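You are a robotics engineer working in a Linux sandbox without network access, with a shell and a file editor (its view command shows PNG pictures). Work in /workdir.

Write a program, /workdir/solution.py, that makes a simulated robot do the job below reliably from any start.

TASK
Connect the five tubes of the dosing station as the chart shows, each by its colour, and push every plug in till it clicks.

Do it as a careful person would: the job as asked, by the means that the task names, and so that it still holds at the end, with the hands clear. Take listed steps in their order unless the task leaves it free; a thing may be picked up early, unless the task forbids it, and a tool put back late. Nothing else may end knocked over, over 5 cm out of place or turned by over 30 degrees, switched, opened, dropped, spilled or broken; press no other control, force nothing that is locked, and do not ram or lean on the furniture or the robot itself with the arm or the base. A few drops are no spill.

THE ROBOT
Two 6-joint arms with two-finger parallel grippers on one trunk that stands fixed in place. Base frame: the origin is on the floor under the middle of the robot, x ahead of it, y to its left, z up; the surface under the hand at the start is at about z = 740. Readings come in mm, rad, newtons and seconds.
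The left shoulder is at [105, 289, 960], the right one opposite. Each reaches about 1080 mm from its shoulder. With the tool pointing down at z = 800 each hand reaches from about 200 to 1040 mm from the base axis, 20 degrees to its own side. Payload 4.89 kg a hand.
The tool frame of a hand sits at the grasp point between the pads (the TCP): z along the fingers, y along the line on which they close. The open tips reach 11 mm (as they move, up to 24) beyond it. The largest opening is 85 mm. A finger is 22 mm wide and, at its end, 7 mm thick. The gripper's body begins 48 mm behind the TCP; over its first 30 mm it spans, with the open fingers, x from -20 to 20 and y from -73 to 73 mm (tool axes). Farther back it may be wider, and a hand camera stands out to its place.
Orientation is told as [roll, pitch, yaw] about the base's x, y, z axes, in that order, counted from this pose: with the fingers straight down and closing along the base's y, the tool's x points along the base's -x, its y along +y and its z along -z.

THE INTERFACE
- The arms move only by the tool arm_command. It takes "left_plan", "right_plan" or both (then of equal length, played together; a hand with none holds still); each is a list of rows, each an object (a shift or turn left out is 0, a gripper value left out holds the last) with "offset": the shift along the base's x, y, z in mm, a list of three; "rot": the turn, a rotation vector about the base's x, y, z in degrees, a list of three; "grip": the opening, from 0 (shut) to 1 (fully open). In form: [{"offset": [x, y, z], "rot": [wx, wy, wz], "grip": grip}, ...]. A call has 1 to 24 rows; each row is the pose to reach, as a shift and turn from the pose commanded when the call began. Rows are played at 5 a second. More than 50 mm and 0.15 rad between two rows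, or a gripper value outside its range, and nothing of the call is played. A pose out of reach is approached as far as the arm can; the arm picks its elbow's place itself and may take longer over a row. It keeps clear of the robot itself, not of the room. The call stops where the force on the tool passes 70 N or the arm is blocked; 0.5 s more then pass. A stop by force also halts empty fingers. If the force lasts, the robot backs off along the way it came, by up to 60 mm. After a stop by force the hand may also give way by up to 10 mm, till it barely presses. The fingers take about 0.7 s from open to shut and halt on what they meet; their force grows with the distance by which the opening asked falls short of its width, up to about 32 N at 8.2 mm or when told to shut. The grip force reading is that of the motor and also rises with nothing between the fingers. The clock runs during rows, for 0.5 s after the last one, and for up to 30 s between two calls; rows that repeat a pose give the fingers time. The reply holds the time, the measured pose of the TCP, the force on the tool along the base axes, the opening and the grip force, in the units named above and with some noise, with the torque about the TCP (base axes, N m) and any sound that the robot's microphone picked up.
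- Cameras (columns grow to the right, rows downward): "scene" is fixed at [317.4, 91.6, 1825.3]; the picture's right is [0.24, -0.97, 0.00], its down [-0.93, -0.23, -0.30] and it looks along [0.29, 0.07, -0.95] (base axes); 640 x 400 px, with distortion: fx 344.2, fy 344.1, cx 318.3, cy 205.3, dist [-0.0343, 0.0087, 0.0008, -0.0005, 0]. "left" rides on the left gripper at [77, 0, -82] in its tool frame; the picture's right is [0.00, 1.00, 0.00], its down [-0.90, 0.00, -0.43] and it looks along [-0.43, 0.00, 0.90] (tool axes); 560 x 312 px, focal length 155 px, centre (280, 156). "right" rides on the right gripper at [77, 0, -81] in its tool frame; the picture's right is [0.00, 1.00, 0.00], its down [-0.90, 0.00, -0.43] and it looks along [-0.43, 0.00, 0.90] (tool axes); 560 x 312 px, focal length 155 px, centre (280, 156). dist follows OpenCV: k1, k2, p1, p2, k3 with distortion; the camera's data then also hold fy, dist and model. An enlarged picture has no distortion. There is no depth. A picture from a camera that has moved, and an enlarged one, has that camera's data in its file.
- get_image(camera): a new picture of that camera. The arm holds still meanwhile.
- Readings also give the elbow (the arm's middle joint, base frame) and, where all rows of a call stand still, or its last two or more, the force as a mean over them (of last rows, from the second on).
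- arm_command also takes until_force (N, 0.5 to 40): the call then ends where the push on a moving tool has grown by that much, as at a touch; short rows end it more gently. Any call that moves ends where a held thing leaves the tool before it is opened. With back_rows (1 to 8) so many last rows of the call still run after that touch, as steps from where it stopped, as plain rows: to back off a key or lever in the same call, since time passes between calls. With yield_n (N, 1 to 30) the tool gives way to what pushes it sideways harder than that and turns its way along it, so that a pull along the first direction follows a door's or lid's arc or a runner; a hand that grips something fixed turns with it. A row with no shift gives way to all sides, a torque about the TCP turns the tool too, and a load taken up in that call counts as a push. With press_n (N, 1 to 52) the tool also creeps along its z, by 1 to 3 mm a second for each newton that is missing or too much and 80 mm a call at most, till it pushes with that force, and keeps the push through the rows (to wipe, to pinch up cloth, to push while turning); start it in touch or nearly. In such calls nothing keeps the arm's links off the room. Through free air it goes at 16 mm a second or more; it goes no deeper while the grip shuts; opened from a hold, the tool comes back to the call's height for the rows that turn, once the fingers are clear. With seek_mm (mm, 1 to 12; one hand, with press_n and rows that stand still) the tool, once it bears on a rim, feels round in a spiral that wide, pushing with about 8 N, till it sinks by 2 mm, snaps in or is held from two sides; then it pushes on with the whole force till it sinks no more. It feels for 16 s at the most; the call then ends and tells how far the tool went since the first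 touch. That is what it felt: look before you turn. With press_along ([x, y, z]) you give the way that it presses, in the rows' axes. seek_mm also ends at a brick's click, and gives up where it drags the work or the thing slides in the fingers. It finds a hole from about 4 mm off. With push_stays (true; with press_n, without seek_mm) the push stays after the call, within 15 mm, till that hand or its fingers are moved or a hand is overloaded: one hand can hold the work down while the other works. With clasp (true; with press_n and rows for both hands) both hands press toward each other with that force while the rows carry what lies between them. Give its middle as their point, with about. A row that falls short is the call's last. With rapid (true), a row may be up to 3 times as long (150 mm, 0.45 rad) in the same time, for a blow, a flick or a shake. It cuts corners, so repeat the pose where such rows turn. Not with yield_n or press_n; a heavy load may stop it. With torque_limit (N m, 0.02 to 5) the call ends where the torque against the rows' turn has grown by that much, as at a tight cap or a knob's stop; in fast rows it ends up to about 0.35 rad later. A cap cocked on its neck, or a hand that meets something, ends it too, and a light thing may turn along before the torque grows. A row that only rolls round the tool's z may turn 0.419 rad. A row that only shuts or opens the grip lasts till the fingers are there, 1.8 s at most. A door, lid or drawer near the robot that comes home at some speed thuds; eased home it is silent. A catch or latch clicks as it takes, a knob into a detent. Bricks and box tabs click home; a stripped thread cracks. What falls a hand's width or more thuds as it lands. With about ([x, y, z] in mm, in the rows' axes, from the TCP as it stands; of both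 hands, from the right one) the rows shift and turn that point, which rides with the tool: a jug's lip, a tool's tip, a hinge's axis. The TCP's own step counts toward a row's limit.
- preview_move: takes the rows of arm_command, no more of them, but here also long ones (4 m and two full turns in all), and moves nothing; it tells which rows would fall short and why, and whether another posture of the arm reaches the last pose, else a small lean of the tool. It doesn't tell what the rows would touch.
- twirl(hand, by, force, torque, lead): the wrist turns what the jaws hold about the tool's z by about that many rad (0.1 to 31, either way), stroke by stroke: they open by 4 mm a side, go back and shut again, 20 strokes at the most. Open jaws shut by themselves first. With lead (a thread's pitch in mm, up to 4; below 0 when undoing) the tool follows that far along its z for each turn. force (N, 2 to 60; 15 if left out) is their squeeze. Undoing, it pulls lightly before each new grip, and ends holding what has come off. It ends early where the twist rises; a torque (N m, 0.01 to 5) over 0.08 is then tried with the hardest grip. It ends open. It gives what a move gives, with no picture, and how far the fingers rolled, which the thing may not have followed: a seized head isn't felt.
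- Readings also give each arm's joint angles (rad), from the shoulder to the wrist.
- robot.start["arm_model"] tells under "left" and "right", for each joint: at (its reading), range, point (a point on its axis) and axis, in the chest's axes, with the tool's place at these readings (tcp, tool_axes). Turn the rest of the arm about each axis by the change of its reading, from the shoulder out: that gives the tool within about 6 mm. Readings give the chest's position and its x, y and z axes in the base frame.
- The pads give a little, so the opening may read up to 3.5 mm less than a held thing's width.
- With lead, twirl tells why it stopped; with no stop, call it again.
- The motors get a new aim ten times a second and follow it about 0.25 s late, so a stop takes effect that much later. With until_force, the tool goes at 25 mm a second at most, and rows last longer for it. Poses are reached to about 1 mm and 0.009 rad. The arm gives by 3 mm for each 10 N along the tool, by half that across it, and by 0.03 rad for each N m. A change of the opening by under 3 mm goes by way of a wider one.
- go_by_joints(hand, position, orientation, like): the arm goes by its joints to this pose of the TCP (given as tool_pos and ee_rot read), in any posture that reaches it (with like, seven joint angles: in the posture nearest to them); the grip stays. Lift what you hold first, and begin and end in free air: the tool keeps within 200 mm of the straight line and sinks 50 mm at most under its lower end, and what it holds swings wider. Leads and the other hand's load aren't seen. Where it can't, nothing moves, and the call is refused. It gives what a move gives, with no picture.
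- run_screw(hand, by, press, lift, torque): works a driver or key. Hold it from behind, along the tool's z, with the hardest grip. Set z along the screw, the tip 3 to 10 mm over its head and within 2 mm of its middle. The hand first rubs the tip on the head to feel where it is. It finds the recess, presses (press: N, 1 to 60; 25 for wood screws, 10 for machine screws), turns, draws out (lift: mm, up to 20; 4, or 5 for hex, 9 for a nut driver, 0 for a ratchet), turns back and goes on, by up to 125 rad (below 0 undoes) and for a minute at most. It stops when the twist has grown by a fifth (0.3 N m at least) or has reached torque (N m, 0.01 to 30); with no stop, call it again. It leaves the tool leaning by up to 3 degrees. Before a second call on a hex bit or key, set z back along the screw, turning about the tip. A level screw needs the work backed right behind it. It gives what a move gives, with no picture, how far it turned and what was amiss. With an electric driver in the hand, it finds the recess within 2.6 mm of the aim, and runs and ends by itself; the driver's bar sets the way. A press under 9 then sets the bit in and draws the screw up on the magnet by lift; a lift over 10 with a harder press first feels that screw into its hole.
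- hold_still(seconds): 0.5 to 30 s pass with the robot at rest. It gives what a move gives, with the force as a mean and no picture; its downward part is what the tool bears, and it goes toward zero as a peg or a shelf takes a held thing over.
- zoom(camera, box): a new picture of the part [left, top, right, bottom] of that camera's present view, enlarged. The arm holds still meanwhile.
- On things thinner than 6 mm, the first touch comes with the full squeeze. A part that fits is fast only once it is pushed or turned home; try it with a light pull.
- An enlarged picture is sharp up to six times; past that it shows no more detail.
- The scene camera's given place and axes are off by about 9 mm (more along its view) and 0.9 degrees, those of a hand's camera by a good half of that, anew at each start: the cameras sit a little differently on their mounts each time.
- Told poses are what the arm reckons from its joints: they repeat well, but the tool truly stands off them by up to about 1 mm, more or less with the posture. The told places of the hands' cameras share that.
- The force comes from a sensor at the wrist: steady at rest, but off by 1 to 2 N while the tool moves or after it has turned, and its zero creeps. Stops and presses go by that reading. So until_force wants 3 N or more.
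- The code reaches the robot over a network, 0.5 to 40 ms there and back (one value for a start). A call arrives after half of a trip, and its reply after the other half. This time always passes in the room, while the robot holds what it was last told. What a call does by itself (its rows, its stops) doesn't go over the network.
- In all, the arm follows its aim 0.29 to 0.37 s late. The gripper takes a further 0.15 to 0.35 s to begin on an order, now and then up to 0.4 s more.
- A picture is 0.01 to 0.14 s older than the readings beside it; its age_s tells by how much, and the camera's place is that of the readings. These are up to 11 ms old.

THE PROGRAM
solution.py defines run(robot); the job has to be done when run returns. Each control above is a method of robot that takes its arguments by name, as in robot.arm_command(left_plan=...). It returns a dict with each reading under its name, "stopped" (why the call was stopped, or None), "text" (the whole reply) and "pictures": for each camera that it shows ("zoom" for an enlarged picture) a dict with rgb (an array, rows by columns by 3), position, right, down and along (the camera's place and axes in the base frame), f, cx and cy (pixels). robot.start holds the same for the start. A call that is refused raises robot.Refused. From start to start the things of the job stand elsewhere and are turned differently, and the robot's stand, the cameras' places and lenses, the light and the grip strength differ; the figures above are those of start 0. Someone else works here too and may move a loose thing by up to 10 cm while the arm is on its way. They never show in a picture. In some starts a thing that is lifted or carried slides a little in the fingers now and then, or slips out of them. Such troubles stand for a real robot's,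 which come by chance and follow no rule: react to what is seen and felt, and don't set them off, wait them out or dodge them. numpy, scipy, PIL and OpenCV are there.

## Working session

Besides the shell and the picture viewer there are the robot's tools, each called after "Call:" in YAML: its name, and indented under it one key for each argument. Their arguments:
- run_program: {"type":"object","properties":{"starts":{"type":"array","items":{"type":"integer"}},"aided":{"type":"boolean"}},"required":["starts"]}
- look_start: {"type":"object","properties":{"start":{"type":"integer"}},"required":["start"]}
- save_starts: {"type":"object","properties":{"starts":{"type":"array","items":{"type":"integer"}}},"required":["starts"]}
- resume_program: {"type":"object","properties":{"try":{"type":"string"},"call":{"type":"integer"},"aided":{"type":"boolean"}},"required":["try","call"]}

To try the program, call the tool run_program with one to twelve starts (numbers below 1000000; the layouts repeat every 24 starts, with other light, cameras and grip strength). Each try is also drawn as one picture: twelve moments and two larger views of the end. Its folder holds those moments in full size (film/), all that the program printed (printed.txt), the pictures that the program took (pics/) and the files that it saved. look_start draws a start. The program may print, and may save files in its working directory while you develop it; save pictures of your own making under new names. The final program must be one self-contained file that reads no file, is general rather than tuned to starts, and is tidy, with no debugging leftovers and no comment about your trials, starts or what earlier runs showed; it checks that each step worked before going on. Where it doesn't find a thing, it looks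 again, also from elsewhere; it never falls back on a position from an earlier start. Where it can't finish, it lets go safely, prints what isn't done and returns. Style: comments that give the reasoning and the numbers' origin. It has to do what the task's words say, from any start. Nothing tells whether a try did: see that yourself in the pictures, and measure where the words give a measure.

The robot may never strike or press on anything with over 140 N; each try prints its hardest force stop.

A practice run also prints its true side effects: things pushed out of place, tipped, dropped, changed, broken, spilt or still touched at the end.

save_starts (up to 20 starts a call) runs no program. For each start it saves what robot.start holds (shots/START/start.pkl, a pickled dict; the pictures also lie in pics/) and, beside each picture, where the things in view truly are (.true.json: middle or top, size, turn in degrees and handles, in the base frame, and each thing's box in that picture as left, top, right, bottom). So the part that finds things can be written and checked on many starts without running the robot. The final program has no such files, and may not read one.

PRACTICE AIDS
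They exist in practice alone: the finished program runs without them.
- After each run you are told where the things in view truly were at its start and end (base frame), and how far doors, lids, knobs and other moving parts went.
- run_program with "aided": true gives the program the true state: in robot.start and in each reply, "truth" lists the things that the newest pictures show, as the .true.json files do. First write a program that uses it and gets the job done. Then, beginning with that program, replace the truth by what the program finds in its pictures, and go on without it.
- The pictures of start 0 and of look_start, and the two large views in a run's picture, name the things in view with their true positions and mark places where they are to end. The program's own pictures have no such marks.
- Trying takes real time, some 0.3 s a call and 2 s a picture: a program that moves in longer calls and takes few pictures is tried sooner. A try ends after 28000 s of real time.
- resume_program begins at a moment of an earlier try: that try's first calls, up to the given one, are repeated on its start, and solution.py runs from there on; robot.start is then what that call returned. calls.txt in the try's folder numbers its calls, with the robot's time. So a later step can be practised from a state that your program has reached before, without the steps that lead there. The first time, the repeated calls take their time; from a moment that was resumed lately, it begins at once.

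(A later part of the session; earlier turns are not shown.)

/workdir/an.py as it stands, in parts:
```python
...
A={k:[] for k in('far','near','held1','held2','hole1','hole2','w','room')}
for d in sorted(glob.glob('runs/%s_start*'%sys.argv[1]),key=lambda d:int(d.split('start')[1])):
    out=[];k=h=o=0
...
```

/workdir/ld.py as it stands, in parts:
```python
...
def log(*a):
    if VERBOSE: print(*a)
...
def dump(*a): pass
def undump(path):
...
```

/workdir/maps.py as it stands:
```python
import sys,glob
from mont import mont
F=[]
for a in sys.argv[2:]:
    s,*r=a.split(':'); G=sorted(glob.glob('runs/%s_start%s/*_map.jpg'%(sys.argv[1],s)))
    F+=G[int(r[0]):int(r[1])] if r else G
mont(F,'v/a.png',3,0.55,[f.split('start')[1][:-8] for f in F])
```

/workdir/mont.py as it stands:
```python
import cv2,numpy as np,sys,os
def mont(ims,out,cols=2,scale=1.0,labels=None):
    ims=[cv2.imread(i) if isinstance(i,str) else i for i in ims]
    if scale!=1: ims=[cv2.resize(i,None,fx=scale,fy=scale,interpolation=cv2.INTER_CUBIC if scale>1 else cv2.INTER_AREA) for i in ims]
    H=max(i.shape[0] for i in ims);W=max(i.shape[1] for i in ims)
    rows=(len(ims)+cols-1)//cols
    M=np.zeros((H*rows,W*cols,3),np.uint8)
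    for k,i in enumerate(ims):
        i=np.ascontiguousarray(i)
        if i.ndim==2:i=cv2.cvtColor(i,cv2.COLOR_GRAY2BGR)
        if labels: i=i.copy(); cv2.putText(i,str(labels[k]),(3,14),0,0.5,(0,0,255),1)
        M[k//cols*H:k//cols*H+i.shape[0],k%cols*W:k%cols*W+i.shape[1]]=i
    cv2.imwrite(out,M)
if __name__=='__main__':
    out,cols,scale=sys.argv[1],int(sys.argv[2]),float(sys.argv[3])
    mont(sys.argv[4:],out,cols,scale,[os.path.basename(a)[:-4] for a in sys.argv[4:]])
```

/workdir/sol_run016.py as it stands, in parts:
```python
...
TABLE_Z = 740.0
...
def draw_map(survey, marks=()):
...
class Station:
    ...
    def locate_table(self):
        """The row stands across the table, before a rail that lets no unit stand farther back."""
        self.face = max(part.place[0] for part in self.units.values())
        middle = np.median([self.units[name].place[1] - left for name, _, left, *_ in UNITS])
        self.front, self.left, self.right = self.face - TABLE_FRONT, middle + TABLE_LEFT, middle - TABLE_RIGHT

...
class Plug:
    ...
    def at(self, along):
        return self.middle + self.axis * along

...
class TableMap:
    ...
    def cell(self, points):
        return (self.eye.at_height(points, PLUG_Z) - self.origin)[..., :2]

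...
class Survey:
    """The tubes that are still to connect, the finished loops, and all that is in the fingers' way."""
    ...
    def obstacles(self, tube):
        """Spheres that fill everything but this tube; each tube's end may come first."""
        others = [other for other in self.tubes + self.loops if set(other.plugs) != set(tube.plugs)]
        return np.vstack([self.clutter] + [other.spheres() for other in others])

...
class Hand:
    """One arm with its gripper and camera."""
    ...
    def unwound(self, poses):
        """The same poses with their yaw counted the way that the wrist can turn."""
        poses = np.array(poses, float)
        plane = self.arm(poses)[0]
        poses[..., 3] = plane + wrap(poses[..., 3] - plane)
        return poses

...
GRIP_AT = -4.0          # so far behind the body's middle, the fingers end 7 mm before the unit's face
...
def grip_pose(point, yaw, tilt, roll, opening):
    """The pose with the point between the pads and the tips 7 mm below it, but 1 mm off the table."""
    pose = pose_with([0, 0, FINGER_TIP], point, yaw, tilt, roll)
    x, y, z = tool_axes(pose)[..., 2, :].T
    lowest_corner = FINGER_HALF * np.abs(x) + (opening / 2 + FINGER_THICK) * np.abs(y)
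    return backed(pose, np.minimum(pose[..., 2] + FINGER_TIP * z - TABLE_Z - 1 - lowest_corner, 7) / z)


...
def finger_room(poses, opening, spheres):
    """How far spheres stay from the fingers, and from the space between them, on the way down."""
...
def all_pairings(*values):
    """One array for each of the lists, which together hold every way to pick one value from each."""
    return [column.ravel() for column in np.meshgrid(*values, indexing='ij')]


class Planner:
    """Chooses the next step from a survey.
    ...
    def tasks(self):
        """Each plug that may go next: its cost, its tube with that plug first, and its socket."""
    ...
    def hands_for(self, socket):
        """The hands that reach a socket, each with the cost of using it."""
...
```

View /workdir/v/a.png

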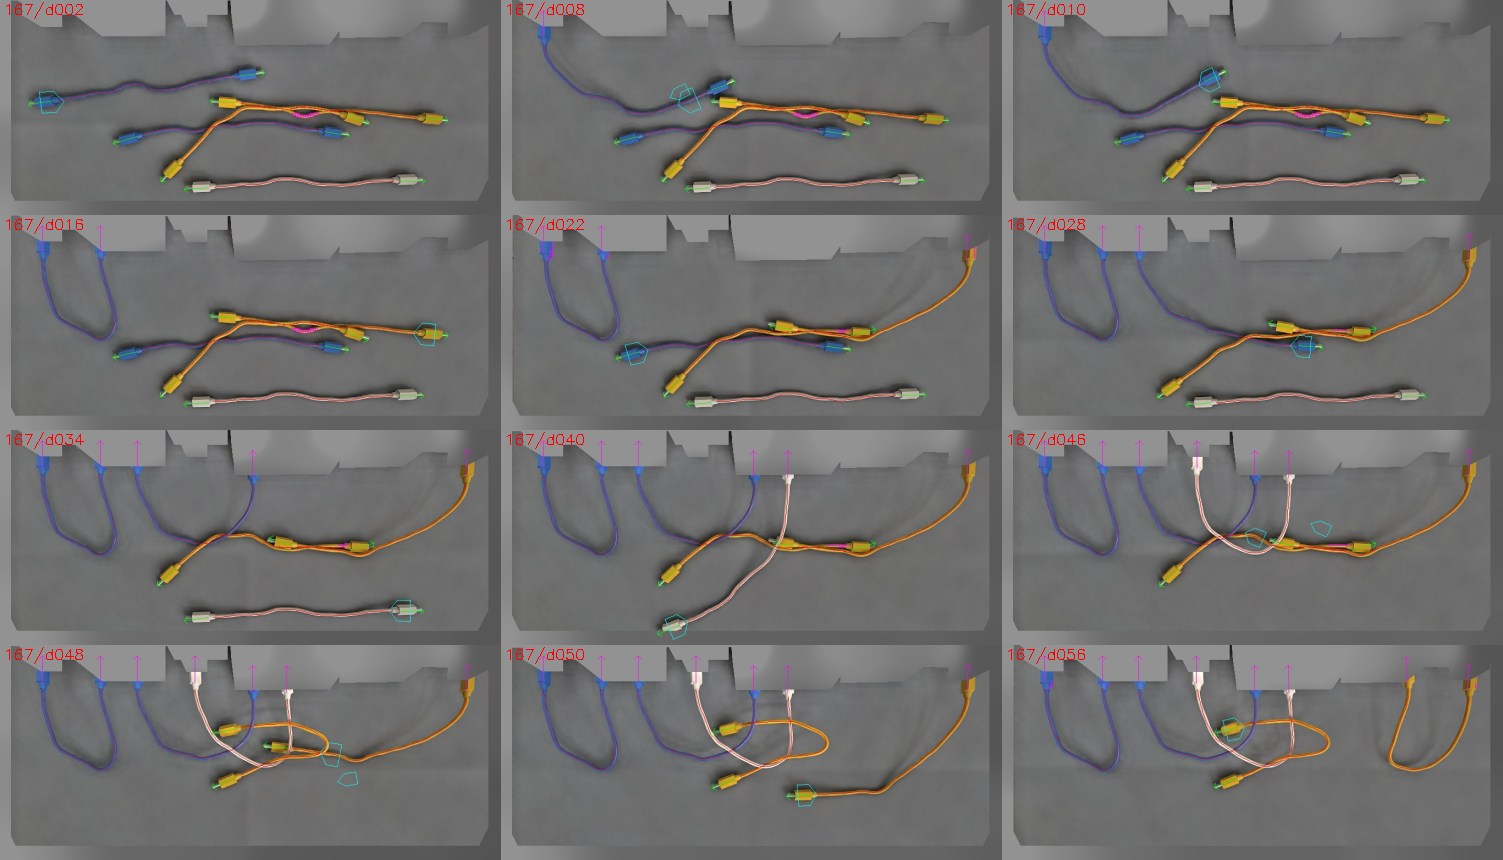

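```bash
cd /workdir && cat ld.py dbg_run.py && nproc && grep -n "SHIFT\|options\|dump" runs/016_start167/log.txt | head -30; ls runs/016_start167 | head -30
```

```text
import glob,sys
VERBOSE=False
def log(*a):
    if VERBOSE: print(*a)
def show(*a): pass
for _f in sorted(glob.glob('/workdir/src/*.py'))+['/workdir/dbg.py']:
    exec(compile(open(_f).read(),_f,'exec'))
def mkview(path,fix=np.zeros(6),tcp=None):
    import dv
    p=dv.load(path); A=np.array([p['right'],p['down'],p['along']]).T
    if tcp is None: tcp=p['position']-A@CAMERA_AXES.T@CAMERA_PLACE
    return View(p,tcp,fix)
def dump(*a): pass
def undump(path):
    import pickle
    def rec(o):
        if isinstance(o,list): return [rec(x) for x in o]
        if isinstance(o,dict):
            d={k:rec(v) for k,v in o.items()}
            if '_cls' in d:
                c=globals()[d.pop('_cls')]; x=c.__new__(c); x.__dict__.update(d)
                if c is View: x.rgb=x.rgb.astype(np.float32)
                return x
            return d
        return o
    return rec(pickle.load(open(path,'rb')))
np.set_printoptions(suppress=True,precision=2,linewidth=170)
import pickle as _pickle, time as _time
VERBOSE = False
np.set_printoptions(suppress=True, precision=2, linewidth=200)
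_LOG = open('log.txt', 'w')
_T0 = _time.time()
_N = [0]
def log(*a):
    print('%5.0f' % (_time.time() - _T0), *a, file=_LOG, flush=True)
def show(name, im):
    _N[0] += 1
    cv2.imwrite('d%03d_%s.jpg' % (_N[0], name), im)
    log('   picture d%03d_%s' % (_N[0], name))
def _plain(o):
    if isinstance(o, (list, tuple)): return [_plain(x) for x in o]
    if isinstance(o, dict): return {k: _plain(v) for k, v in o.items()}
    if type(o).__name__ == 'View': return dict(_cls='View', **{**o.__dict__, 'rgb': o.rgb.astype(np.uint8)})
    if type(o).__name__ in ('Station', 'Unit', 'Plug', 'Tube'): return dict(_cls=type(o).__name__, **_plain(o.__dict__))
    return o
def dump(name, o):
    _N[0] += 1
    _pickle.dump(_plain(o), open('d%03d_%s.pkl' % (_N[0], name), 'wb'))
    log('   dump d%03d_%s' % (_N[0], name))
2
38:  131    dump d001_survey
40:  144 options [(137, 'DEV can OUT', True), (303, 'DEV pump IN', True), (292, 'DEV pump OUT', True), (329, 'FEED DEV', True), (334, 'WATER can OUT', True), (334, 'FEED RINSE', True), (398, 'FEED GUM', True), (337, 'GUM pump OUT', False), (445, 'GUM pump IN', False), (180, 'GUM can OUT', True)]
73:  229    dump d007_survey
75:  245 options [(-280, 'DEV pump IN', False), (292, 'DEV pump OUT', True), (329, 'FEED DEV', True), (334, 'WATER can OUT', True), (334, 'FEED RINSE', True), (398, 'FEED GUM', True), (337, 'GUM pump OUT', False), (446, 'GUM pump IN', False), (181, 'GUM can OUT', True)]
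76:  248 SHIFT 36 left DEV pump IN [618.79 244.33 765.   -68.     0.     0.  ] [633.79 259.33 769.   -63.36   0.     0.  ] 28.0
88:  299    dump d009_survey
90:  306 options [(-300, 'DEV pump IN', True), (292, 'DEV pump OUT', True), (329, 'FEED DEV', True), (334, 'WATER can OUT', True), (334, 'FEED RINSE', True), (400, 'FEED GUM', True), (337, 'GUM pump OUT', False), (446, 'GUM pump IN', False), (180, 'GUM can OUT', True)]
122:  405    dump d015_survey
124:  423 options [(262, 'DEV pump OUT', True), (298, 'FEED DEV', True), (304, 'WATER can OUT', True), (304, 'FEED RINSE', True), (399, 'FEED GUM', True), (337, 'GUM pump OUT', False), (446, 'GUM pump IN', False), (181, 'GUM can OUT', True)]
158:  509    dump d021_survey
160:  526 options [(242, 'DEV pump OUT', True), (392, 'FEED DEV', False), (313, 'WATER can OUT', True), (311, 'FEED RINSE', True), (-280, 'GUM pump IN', False), (391, 'FEED GUM', True), (347, 'GUM pump OUT', False)]
194:  617    dump d027_survey
196:  637 options [(-366, 'FEED DEV', True), (305, 'WATER can OUT', True), (305, 'FEED RINSE', True), (-280, 'GUM pump IN', False), (398, 'FEED GUM', True), (356, 'GUM pump OUT', False)]
229:  716    dump d033_survey
231:  726 options [(305, 'WATER can OUT', True), (305, 'FEED RINSE', True), (-280, 'GUM pump IN', False), (399, 'FEED GUM', True), (359, 'GUM pump OUT', False)]
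264:  796    dump d039_survey
266:  811 options [(-400, 'WATER can OUT', True), (-280, 'GUM pump IN', False), (460, 'FEED GUM', True), (419, 'GUM pump OUT', False)]
299:  892    dump d045_survey
301:  898 options [(-280, 'GUM pump IN', False), (464, 'FEED GUM', True), (420, 'GUM pump OUT', False)]
302:  905 SHIFT 175 left GUM pump OUT [ 606.54  126.25  766.3  -113.5     8.      0.  ] [ 621.6     6.07  770.3  -115.7     8.      0.  ] 16.0
314:  976    dump d047_survey
316:  983 options [(-280, 'GUM pump IN', False), (437, 'FEED GUM', True), (430, 'GUM pump OUT', True)]
317:  987 SHIFT 84 left GUM pump IN [ 601.64  -21.43  765.   -101.5     0.      0.  ] [556.64 -51.43 769.   -78.98   0.     0.  ] 28.0
329: 1032    dump d049_survey
331: 1037 options [(-290, 'GUM pump IN', True), (407, 'FEED GUM', True), (379, 'GUM pump OUT', True)]
365: 1116    dump d055_survey
367: 1121 options [(408, 'FEED GUM', True), (376, 'GUM pump OUT', True)]
389: 1189    dump d059_survey
391: 1194 options [(407, 'FEED GUM', True), (473, 'GUM pump OUT', True)]
424: 1281    dump d065_survey
calls.txt
d001_survey.pkl
d002_map.jpg
d003_lying.jpg
d004_lying.jpg
d005_aim.jpg
d006_aim.jpg
d007_survey.pkl
d008_map.jpg
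d009_survey.pkl
d010_map.jpg
d011_lying.jpg
d012_lying.jpg
d013_aim.jpg
d014_aim.jpg
d015_survey.pkl
d016_map.jpg
d017_lying.jpg
d018_lying.jpg
d019_aim.jpg
d020_aim.jpg
d021_survey.pkl
d022_map.jpg
d023_lying.jpg
d024_lying.jpg
d025_aim.jpg
d026_aim.jpg
d027_survey.pkl
d028_map.jpg
d029_lying.jpg
```

```bash
cd /workdir && cat > t_why.py <<'EOF'
from ld import *
import re,pickle,os
from mont import mont
class R:
    start={k+'_'+n:v for k in('left','right') for n,v in dict(tool_pos=[500,0,1100],ee_rot=[0,0,0],ft_force=[0,0,0],opening=85).items()}
def cases(runs):
    for r in runs:
        for d in sorted(glob.glob('runs/%s_start*'%r)):
            last=None;prev=None
            for l in open(d+'/log.txt'):
                if 'dump' in l and 'survey' in l: last=d+'/'+l.split()[-1]+'.pkl'
                elif ' SEAT ' in l: prev='seat'
                elif ' options ' in l: opts=eval(l.split('options')[1].replace('np.True_','True').replace('np.False_','False'))
                elif ' SHIFT ' in l:
                    yield last,re.search(r'(left|right) (.*?) \[',l)[2],prev,float(l.split()[2]); prev='shift'
def load(f):
    c='cache/'+f.replace('/','_')
    if os.path.exists(c): return pickle.load(open(c,'rb'))
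    D=undump(f); st,V=D[:2]
    if not hasattr(st,'seated'): st.seated=set(D[2]) if len(D)==3 else set()
    st.locate_table(); S=Survey(V,st)
    S.table.eye.rgb=S.table.eye.rgb[:1,:1]
    os.makedirs('cache',exist_ok=True); pickle.dump((st,S),open(c,'wb')); return st,S
if __name__=='__main__':
  ims=[];names=[]
  for f,sock,prev,cost in cases(sys.argv[1:]):
    if prev=='shift': continue
    st,S=load(f); H=Hand(R,'left'),Hand(R,'right'); P=Planner(S,st,H,H[0])
    for c,tube,s in P.tasks():
        if s!=sock: continue
        plug=tube.plugs[0]
        if plug is None: why='unseen'
        else:
            tilts, rolls = all_pairings((10, 17, 24), (0, -5, 5))
            room=max(P.room(h,h.unwound(grip_pose(plug.at(GRIP_AT),plug.yaw,tilts,rolls,25)),25).max() for h,_ in P.hands_for(s))
            poses=grip_pose(plug.at(GRIP_AT),plug.yaw,tilts,rolls,25); O=S.obstacles(tube)
            free=finger_room(poses,25,O).max()
            hi=finger_room(poses,25,O[O[:,2]+O[:,3]>TABLE_Z+8.5]).max()
            why='room %4.0f free %5.1f high %5.1f lead %3.0f x %.0f yaw %.0f'%(room,free,hi,min(tube.lead,999),st.face-plug.middle[0],plug.yaw)
        print(len(ims),f[5:-11],sock,cost,why)
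        im=draw_map(S); p=np.round(S.table.cell(tube.path[0])).astype(int); r,c=im.shape[0]-p[0],im.shape[1]-p[1]
        im=np.pad(im,((100,100),(100,100),(0,0)))[r+20:r+180,c+20:c+180]; names.append(str(len(ims))); ims.append(im)
  mont(ims,'v/a.png',8,1.2,names)
EOF
timeout 570 python t_why.py 013 016
```

```text
0 013_start124/d025 FEED DEV 84.0 room   -7 free  23.8 high  23.8 lead  30 x 57 yaw -93
1 013_start124/d045 DEV pump IN 92.0 room  129 free  -3.1 high  17.9 lead  29 x 186 yaw -87
2 013_start124/d059 FEED RINSE 112.0 room   99 free  -2.1 high  -2.1 lead  24 x 158 yaw -86
3 013_start128/d007 GUM pump IN 213.0 room   95 free  -3.1 high  10.1 lead  29 x 145 yaw 74
4 013_start128/d045 WATER can OUT 110.0 room   52 free  -3.1 high  -3.1 lead  25 x 122 yaw 58
5 013_start131/d007 DEV pump IN 102.0 unseen
6 013_start131/d021 GUM pump IN 110.0 room   51 free  -3.1 high  13.8 lead  30 x 100 yaw 72
7 013_start131/d035 DEV pump OUT 343.0 room   93 free  -7.2 high  -7.2 lead  30 x 164 yaw 110
8 013_start131/d053 FEED GUM 83.0 room   79 free  -3.1 high  -3.1 lead  30 x 128 yaw 78
9 013_start131/d067 FEED RINSE 49.0 unseen
10 013_start134/d055 WATER can OUT 49.0 unseen
11 013_start135/d025 GUM pump OUT 56.0 room   -1 free  50.0 high  50.0 lead 999 x 56 yaw -81
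12 013_start135/d033 FEED GUM 81.0 unseen
13 013_start136/d001 DEV can OUT 119.0 room   -7 free  50.0 high  50.0 lead  29 x 44 yaw 82
14 013_start136/d023 FEED DEV 133.0 room  109 free  -3.1 high  29.1 lead  29 x 164 yaw -80
15 013_start136/d037 DEV pump IN 159.0 room   39 free  -3.1 high  -3.1 lead  28 x 99 yaw -76
16 013_start136/d051 FEED RINSE 136.0 room  107 free  -3.1 high  -3.1 lead  24 x 163 yaw -81
17 013_start140/d019 DEV pump IN 209.0 room  104 free  -2.4 high  50.0 lead  30 x 148 yaw -72
18 013_start140/d037 FEED DEV 38.0 room   -8 free  50.0 high  50.0 lead   2 x -3 yaw 0
19 013_start140/d064 DEV pump IN 133.0 room   89 free  50.0 high  50.0 lead  15 x 122 yaw -62
20 013_start140/d090 DEV pump IN 111.0 unseen
21 013_start140/d100 DEV pump IN 46.0 room  190 free  50.0 high  50.0 lead  20 x 292 yaw -123
22 013_start141/d007 FEED GUM 60.0 room   34 free  -3.1 high  50.0 lead  30 x 86 yaw 106
23 013_start141/d027 DEV pump OUT 91.0 room  -19 free  11.0 high  11.0 lead  22 x 44 yaw 96
24 013_start141/d035 FEED DEV 26.0 room   44 free  -0.6 high  -0.6 lead  30 x 79 yaw -58
25 013_start141/d057 GUM pump IN 39.0 room  157 free  26.4 high  30.8 lead  29 x 226 yaw 106
26 013_start142/d007 GUM pump IN 232.0 room   97 free  -4.5 high  -4.5 lead  28 x 150 yaw 76
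27 013_start142/d035 DEV pump IN 186.0 room   99 free  -5.0 high  -5.0 lead  30 x 174 yaw -90
28 013_start143/d007 DEV pump IN 36.0 room   58 free  -1.7 high  -1.7 lead  30 x 98 yaw -70
29 013_start143/d021 GUM pump IN 308.0 room   76 free  -3.1 high  50.0 lead  26 x 146 yaw 80
30 016_start147/d007 GUM pump IN 146.0 room   16 free  -3.1 high  11.5 lead  27 x 69 yaw 76
31 016_start147/d015 DEV can OUT 77.0 room   -4 free  50.0 high  50.0 lead  30 x 68 yaw 90
32 016_start147/d023 DEV pump IN 35.0 room   74 free  -8.1 high  -8.1 lead  30 x 116 yaw -72
33 016_start151/d007 GUM pump IN 115.0 room    1 free  -3.1 high  39.8 lead  27 x 58 yaw 75
34 016_start151/d057 GUM pump OUT 46.0 room  120 free  -3.1 high  -3.1 lead  16 x 186 yaw -99
35 016_start151/d065 FEED GUM 125.0 unseen
36 016_start152/d007 GUM pump IN 327.0 room   98 free  -3.1 high   8.1 lead  29 x 146 yaw 72
37 016_start153/d019 DEV pump IN 102.0 room   14 free  -3.1 high  50.0 lead  24 x 48 yaw -62
38 016_start153/d033 DEV pump OUT 98.0 room    8 free  -5.0 high  -5.0 lead  13 x 48 yaw 57
39 016_start155/d007 DEV pump IN 85.0 unseen
40 016_start155/d033 DEV pump OUT 291.0 room   88 free  -5.0 high  -5.0 lead  30 x 158 yaw 104
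41 016_start160/d001 DEV can OUT 119.0 room   -7 free  50.0 high  50.0 lead  29 x 45 yaw 84
42 016_start160/d035 FEED GUM 214.0 room   68 free  -3.1 high  -3.1 lead  26 x 124 yaw 75
43 016_start160/d063 DEV pump IN 107.0 room   38 free  -3.1 high  -3.1 lead  29 x 98 yaw -76
44 016_start161/d019 FEED GUM 99.0 room   52 free  -3.1 high  -3.1 lead  22 x 84 yaw 57
45 016_start161/d051 DEV pump OUT 96.0 room  -19 free   9.4 high   9.4 lead  27 x 31 yaw 86
46 016_start161/d059 FEED DEV 122.0 unseen
47 016_start162/d043 FEED DEV 61.0 room  109 free  -3.1 high  26.3 lead  30 x 184 yaw -87
48 016_start162/d051 WATER can OUT 175.0 room   85 free  -0.9 high  -0.9 lead  24 x 144 yaw 86
49 016_start164/d019 DEV pump IN 301.0 room  104 free  -3.1 high  50.0 lead  60 x 149 yaw -74
50 016_start164/d045 DEV pump OUT 297.0 room  101 free  -3.1 high  -3.1 lead  25 x 166 yaw 98
51 016_start164/d053 FEED DEV 45.0 room   -2 free  33.6 high  33.6 lead  29 x 61 yaw -90
52 016_start164/d061 DEV pump OUT 97.0 room   89 free  -3.1 high  -3.1 lead  25 x 184 yaw 110
53 016_start165/d025 DEV pump OUT 98.0 room  -19 free   9.9 high   9.9 lead  22 x 44 yaw 94
54 016_start166/d007 GUM pump IN 236.0 room   97 free  -5.1 high  -5.1 lead  29 x 149 yaw 76
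55 016_start166/d035 DEV pump IN 137.0 room   98 free  -5.0 high  -5.0 lead  30 x 174 yaw -94
56 016_start166/d057 WATER can OUT 70.0 room   78 free  -3.1 high  -3.1 lead  22 x 145 yaw 80
57 016_start166/d065 FEED RINSE 70.0 room  120 free  -3.1 high  -3.1 lead  26 x 183 yaw -90
58 016_start167/d007 DEV pump IN 36.0 room   62 free  -1.4 high  -1.4 lead  30 x 100 yaw -69
59 016_start167/d045 GUM pump OUT 175.0 room   89 free  -3.1 high  -3.1 lead   9 x 154 yaw -75
60 016_start167/d065 GUM pump OUT 200.0 room   32 free  -3.1 high  -3.1 lead   6 x 117 yaw 112
```

View /workdir/v/a.png

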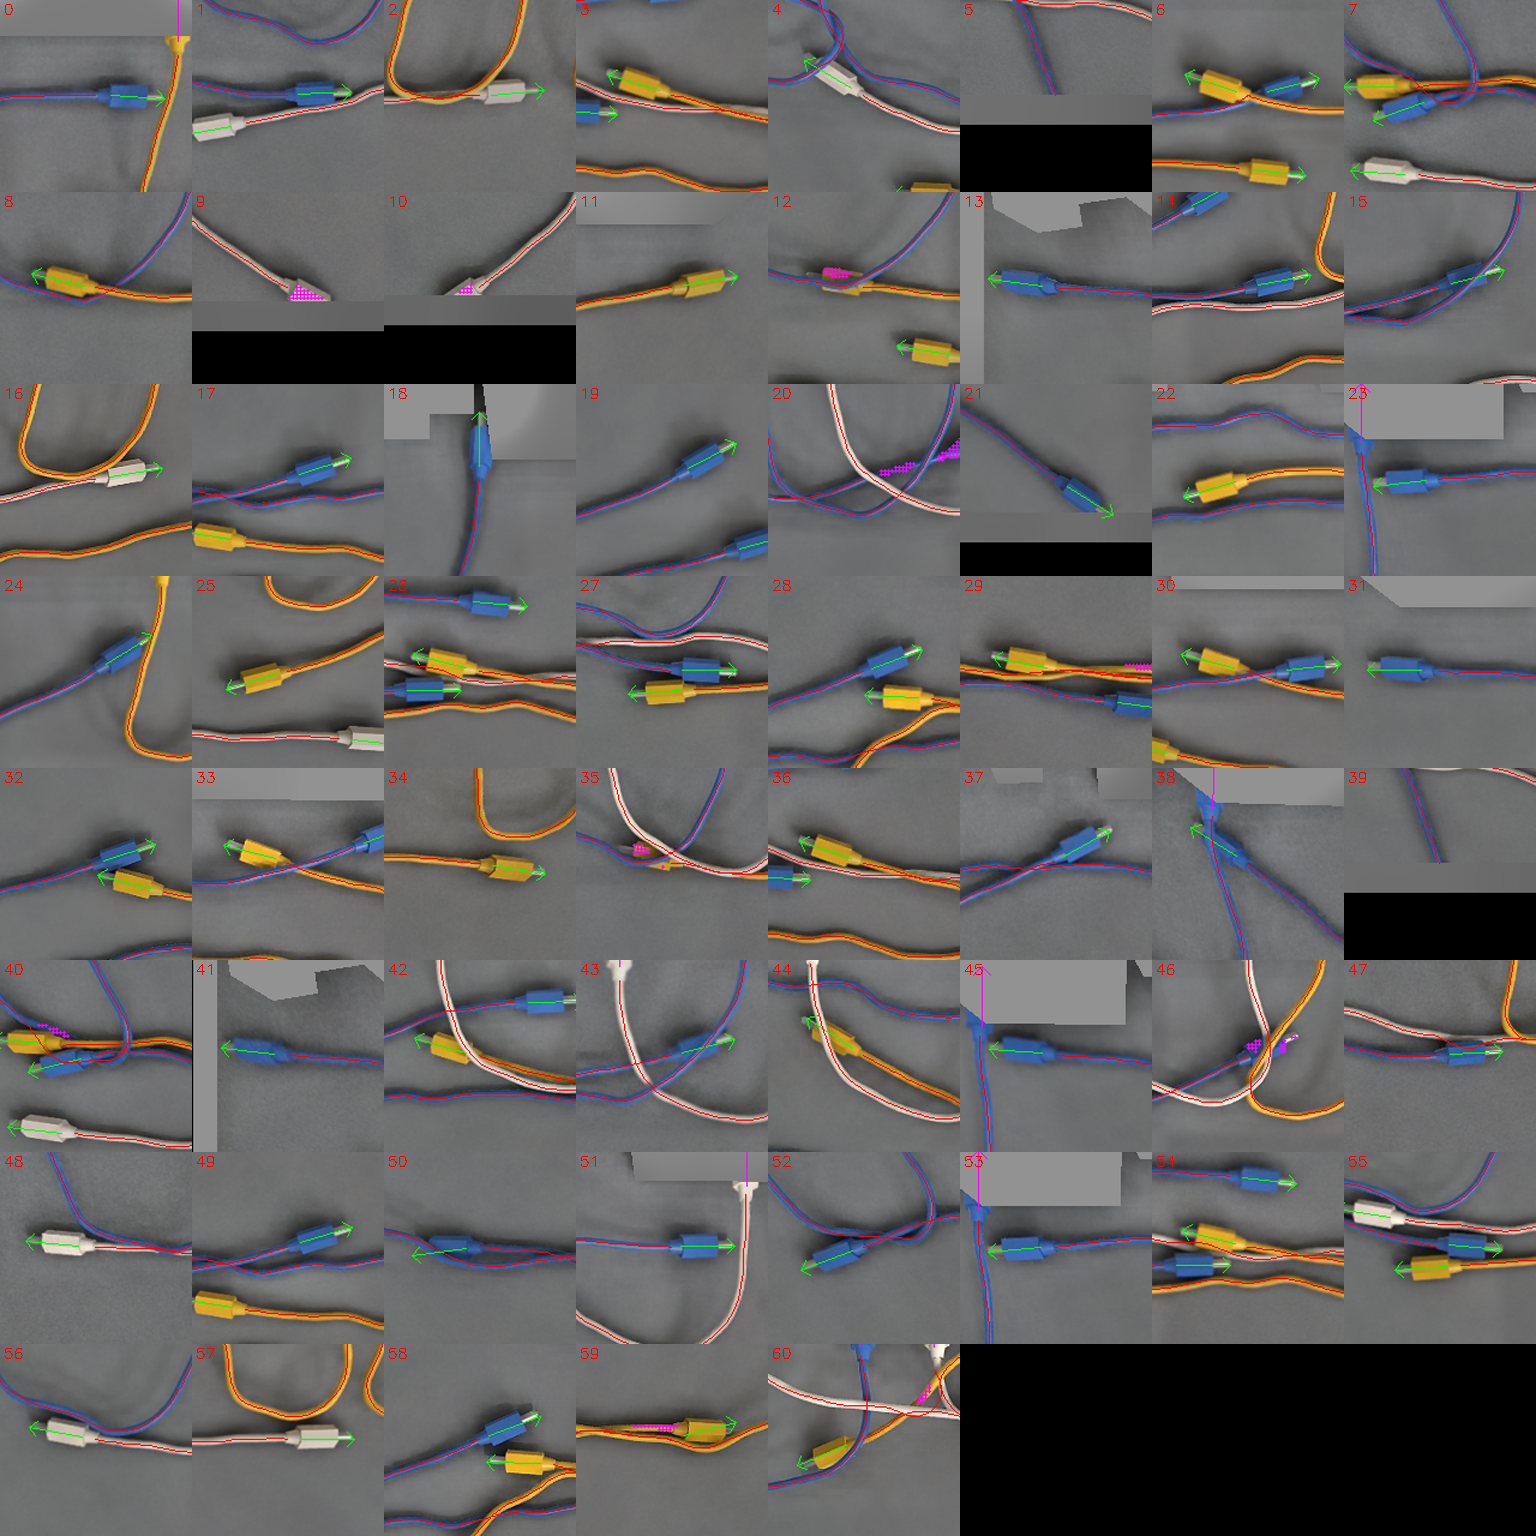

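```bash
cd /workdir && for s in 147 151 152 155 164 166; do echo == $s; grep -B7 CLINGS runs/016_start$s/log.txt | grep -v "^--" | cut -c1-170 | awk 'NR%8==1||NR%8==2||NR%8==3||NR%8==4||NR%8==7'; done | head -70; python maps.py 016 155:5:14
```

```text
== 147
  265     right 6 rows {'until_force': 8} t 123.9 [641.6   4.6 764.4  67.4   0.2   0. ] F [-0.5  0.3 -0.2] w 27.5  
  268     right 2 rows {} t 125.4 [641.8   4.6 764.5  67.4  -0.1   0.1] F [ 0.1 -0.1 -0.1] w 5.1  
  285     right 7 rows {'until_force': 8.0} t 131.2 [596.7 -40.4 834.   93.1   0.2  -0.1] F [-0.5  1.  -0.2] w 5.1  
  292     right 13 rows {'until_force': 6} t 134.5 [597.  -40.1 769.1  93.1   0.2  -0.1] F [ 0.  -0.3  0.5] w 5.1  
  304     right 2 rows {} t 138.9 [596.1 -40.5 838.7  93.    0.2  -0.2] F [-0.1  0.  -0.2] w 4.8  
== 151
  443     left 6 rows {'until_force': 8} t 203.5 [ 590.2 -103.7  764.5  111.6   -0.3   -0.1] F [ 0.3  0.4 -0.1] w 16.1  
  450     left 2 rows {} t 205.8 [ 590.2 -103.8  764.6  111.6   -0.1    0.3] F [-0.1  0.6 -0.1] w 5.3  
  473     left 8 rows {'until_force': 8.0} t 213.5 [ 650.2 -194.7  834.1   93.4    0.1   -0.1] F [-0.1  0.   0.6] w 5.3  
  485     left 14 rows {'until_force': 6} t 216.9 [ 650.3 -194.9  769.1   93.3    0.1   -0.1] F [0.  0.4 0.3] w 5.3  
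  498     left 2 rows {} t 221.2 [ 650.1 -194.5  839.    93.3    0.1   -0.1] F [ 0.   0.3 -0.3] w 4.4  
== 152
  272     right 6 rows {'until_force': 8} t 131.9 [570.5 -99.8 765.3 109.9  -0.1  -0.1] F [0.3 0.  0. ] w 28.3  
  278     right 2 rows {} t 134.3 [570.5 -99.8 765.2 109.9  -0.1  -0.1] F [ 0.1  0.  -0.3] w 4.8  
  296     right 7 rows {'until_force': 8.0} t 141.0 [ 616.1 -174.4  834.   111.9    0.5    0.1] F [-0.2  0.7 -0.3] w 4.8  
  306     right 13 rows {'until_force': 6} t 144.2 [ 616.  -173.7  768.4  111.9    0.5    0.1] F [-0.5 -0.1  0.2] w 4.8  
  316     right 2 rows {} t 148.2 [ 616.5 -174.9  838.8  111.8    0.5    0. ] F [-0.2 -0.5 -0.1] w 4.0  
  485     right 6 rows {'until_force': 8} t 219.3 [ 478.1 -151.1  764.8  -99.7   -0.     0.2] F [-0.1  0.3 -0.1] w 16.0  
  492     right 2 rows {} t 221.5 [ 478.  -151.2  764.8  -99.7   -0.1   -0.3] F [0.  0.  0.1] w 4.8  
  513     right 8 rows {'until_force': 8.0} t 229.1 [ 583.  -121.4  833.9 -132.8    0.2    0.1] F [-0.1  0.3 -0.5] w 4.8  
  523     right 13 rows {'until_force': 6} t 232.4 [ 583.2 -121.3  769.4 -132.7    0.2    0.1] F [0.3 0.3 0.5] w 4.8  
  532     right 2 rows {} t 236.3 [ 582.6 -121.2  839.2 -132.7    0.1    0.1] F [ 0.3 -0.1 -0.2] w 4.8  
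== 155
  927     left 6 rows {'until_force': 8} t 382.7 [529.2 153.9 764.4  52.2  -0.2  -0.1] F [0.6 0.  0.4] w 28.1  
  930     left 2 rows {} t 384.1 [529.2 153.9 764.3  52.2  -0.2  -0.1] F [0.7 0.3 0.4] w 5.6  
  944     left 6 rows {'until_force': 8.0} t 390.1 [590.1 183.1 834.3  42.1  -0.1   0. ] F [-0.4 -0.7 -0.4] w 5.6  
  951     left 14 rows {'until_force': 6} t 393.6 [590.5 182.9 769.2  42.1  -0.    0. ] F [-0.2  0.5  0.6] w 5.6  
  961     left 2 rows {} t 397.8 [590.2 182.9 838.9  42.1  -0.    0. ] F [-0.3  0.1  0.1] w 4.3  
 1009     left 6 rows {'until_force': 8} t 424.6 [518.4 126.6 764.7  94.1  -0.1   0. ] F [-0.1  0.   0.1] w 28.1  
 1012     left 2 rows {} t 426.0 [518.4 126.5 764.7  94.1  -0.1   0. ] F [-0.3  0.2  0.4] w 5.6  
 1024     left 8 rows {'until_force': 8.0} t 431.9 [563.9 171.6 834.7  57.9   0.2   0. ] F [-0.8 -1.4  0.2] w 5.6  
 1031     left 14 rows {'until_force': 6} t 435.3 [563.9 171.6 769.3  57.9   0.2   0. ] F [-0.7  0.8  2.2] w 5.6  
 1040     left 2 rows {} t 439.5 [563.5 171.2 839.1  57.9   0.2  -0.1] F [ 0.1  0.4 -0.7] w 4.3  
 1087     left 6 rows {'until_force': 8} t 468.1 [516.8 153.6 765.2  65.1  -0.3  -0.2] F [ 0.2 -0.2  0.1] w 28.1  
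 1090     left 2 rows {} t 469.8 [516.7 153.5 765.2  65.1  -0.3  -0.2] F [-0.1 -0.1  0.2] w 5.6  
 1103     left 7 rows {'until_force': 8.0} t 476.4 [577.7 214.3 834.4  47.7  -0.1   0.1] F [-0.2 -0.2 -0.3] w 5.6  
 1112     left 14 rows {'until_force': 6} t 479.9 [577.5 213.9 768.5  47.7  -0.1   0.1] F [0.  0.1 0.6] w 5.6  
 1121     left 2 rows {} t 484.1 [577.4 214.1 838.4  47.7  -0.    0.1] F [ 0.  -0.1  0.4] w 4.3  
 1182     left 8 rows {'until_force': 8.0} t 516.0 [547.1 127.  831.5 -35.3   0.2  -0.1] F [-1.7 -1.9  0.1] w 5.3  
 1187     left 5 rows {'until_force': 8.0} t 518.0 [563.9 153.8 832.7 -71.    0.2   0.2] F [-0.7 -1.   0.4] w 5.3  
 1192     left 4 rows {'until_force': 8.0} t 519.7 [576.8 175.4 834.  -99.7  -0.4   0. ] F [-0.7 -0.2  0.3] w 5.3  
 1200     left 13 rows {'until_force': 6} t 523.0 [576.7 175.4 769.1 -99.7  -0.4   0. ] F [-0.2  0.2  1. ] w 5.3  
 1209     left 2 rows {} t 527.4 [576.  174.7 838.9 -99.7  -0.4   0. ] F [-0.1  0.4 -0.4] w 4.3  
== 164
  457     left 6 rows {'until_force': 8} t 213.4 [585.5 391.6 765.2 -96.4  -0.    0.2] F [0.2 0.4 0.1] w 28.4  
  460     left 2 rows {} t 214.9 [585.5 391.6 765.2 -96.4  -0.    0.2] F [ 0.1  0.3 -0.2] w 4.8  
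  473     left 5 rows {'until_force': 8.0} t 219.5 [600.5 422.5 833.9 -97.9  -0.   -0.2] F [-0.7 -0.8 -0.1] w 4.8  
  481     left 13 rows {'until_force': 6} t 222.7 [600.4 422.5 768.3 -97.9  -0.   -0.2] F [-0.2 -0.8  0.1] w 4.8  
  491     left 2 rows {} t 226.8 [600.9 422.  838.5 -97.9  -0.1  -0.2] F [-0.1 -0.1  0.2] w 4.1  
== 166
  287     left 8 rows {'until_force': 8.0} t 134.9 [532.6 -99.4 831.2 -33.5   0.   -0.1] F [0.8 1.6 0.3] w 4.9  
  294     left 5 rows {'until_force': 8.0} t 137.1 [ 533.3 -139.1  832.7    2.2    0.4    0.1] F [0.4 1.3 0.5] w 4.9  
  301     left 5 rows {'until_force': 8.0} t 139.3 [ 532.8 -179.9  833.5   36.8   -0.     0.2] F [0.2 0.8 0.6] w 4.9  
  310     left 13 rows {'until_force': 6} t 142.6 [ 532.1 -180.   768.9   36.8   -0.     0.1] F [-1.  -0.2  0. ] w 4.9  
  334     left 2 rows {} t 150.9 [ 533.  -179.   839.1   36.9   -0.2    0. ] F [ 1.  -0.4  0. ] w 5.2  
```

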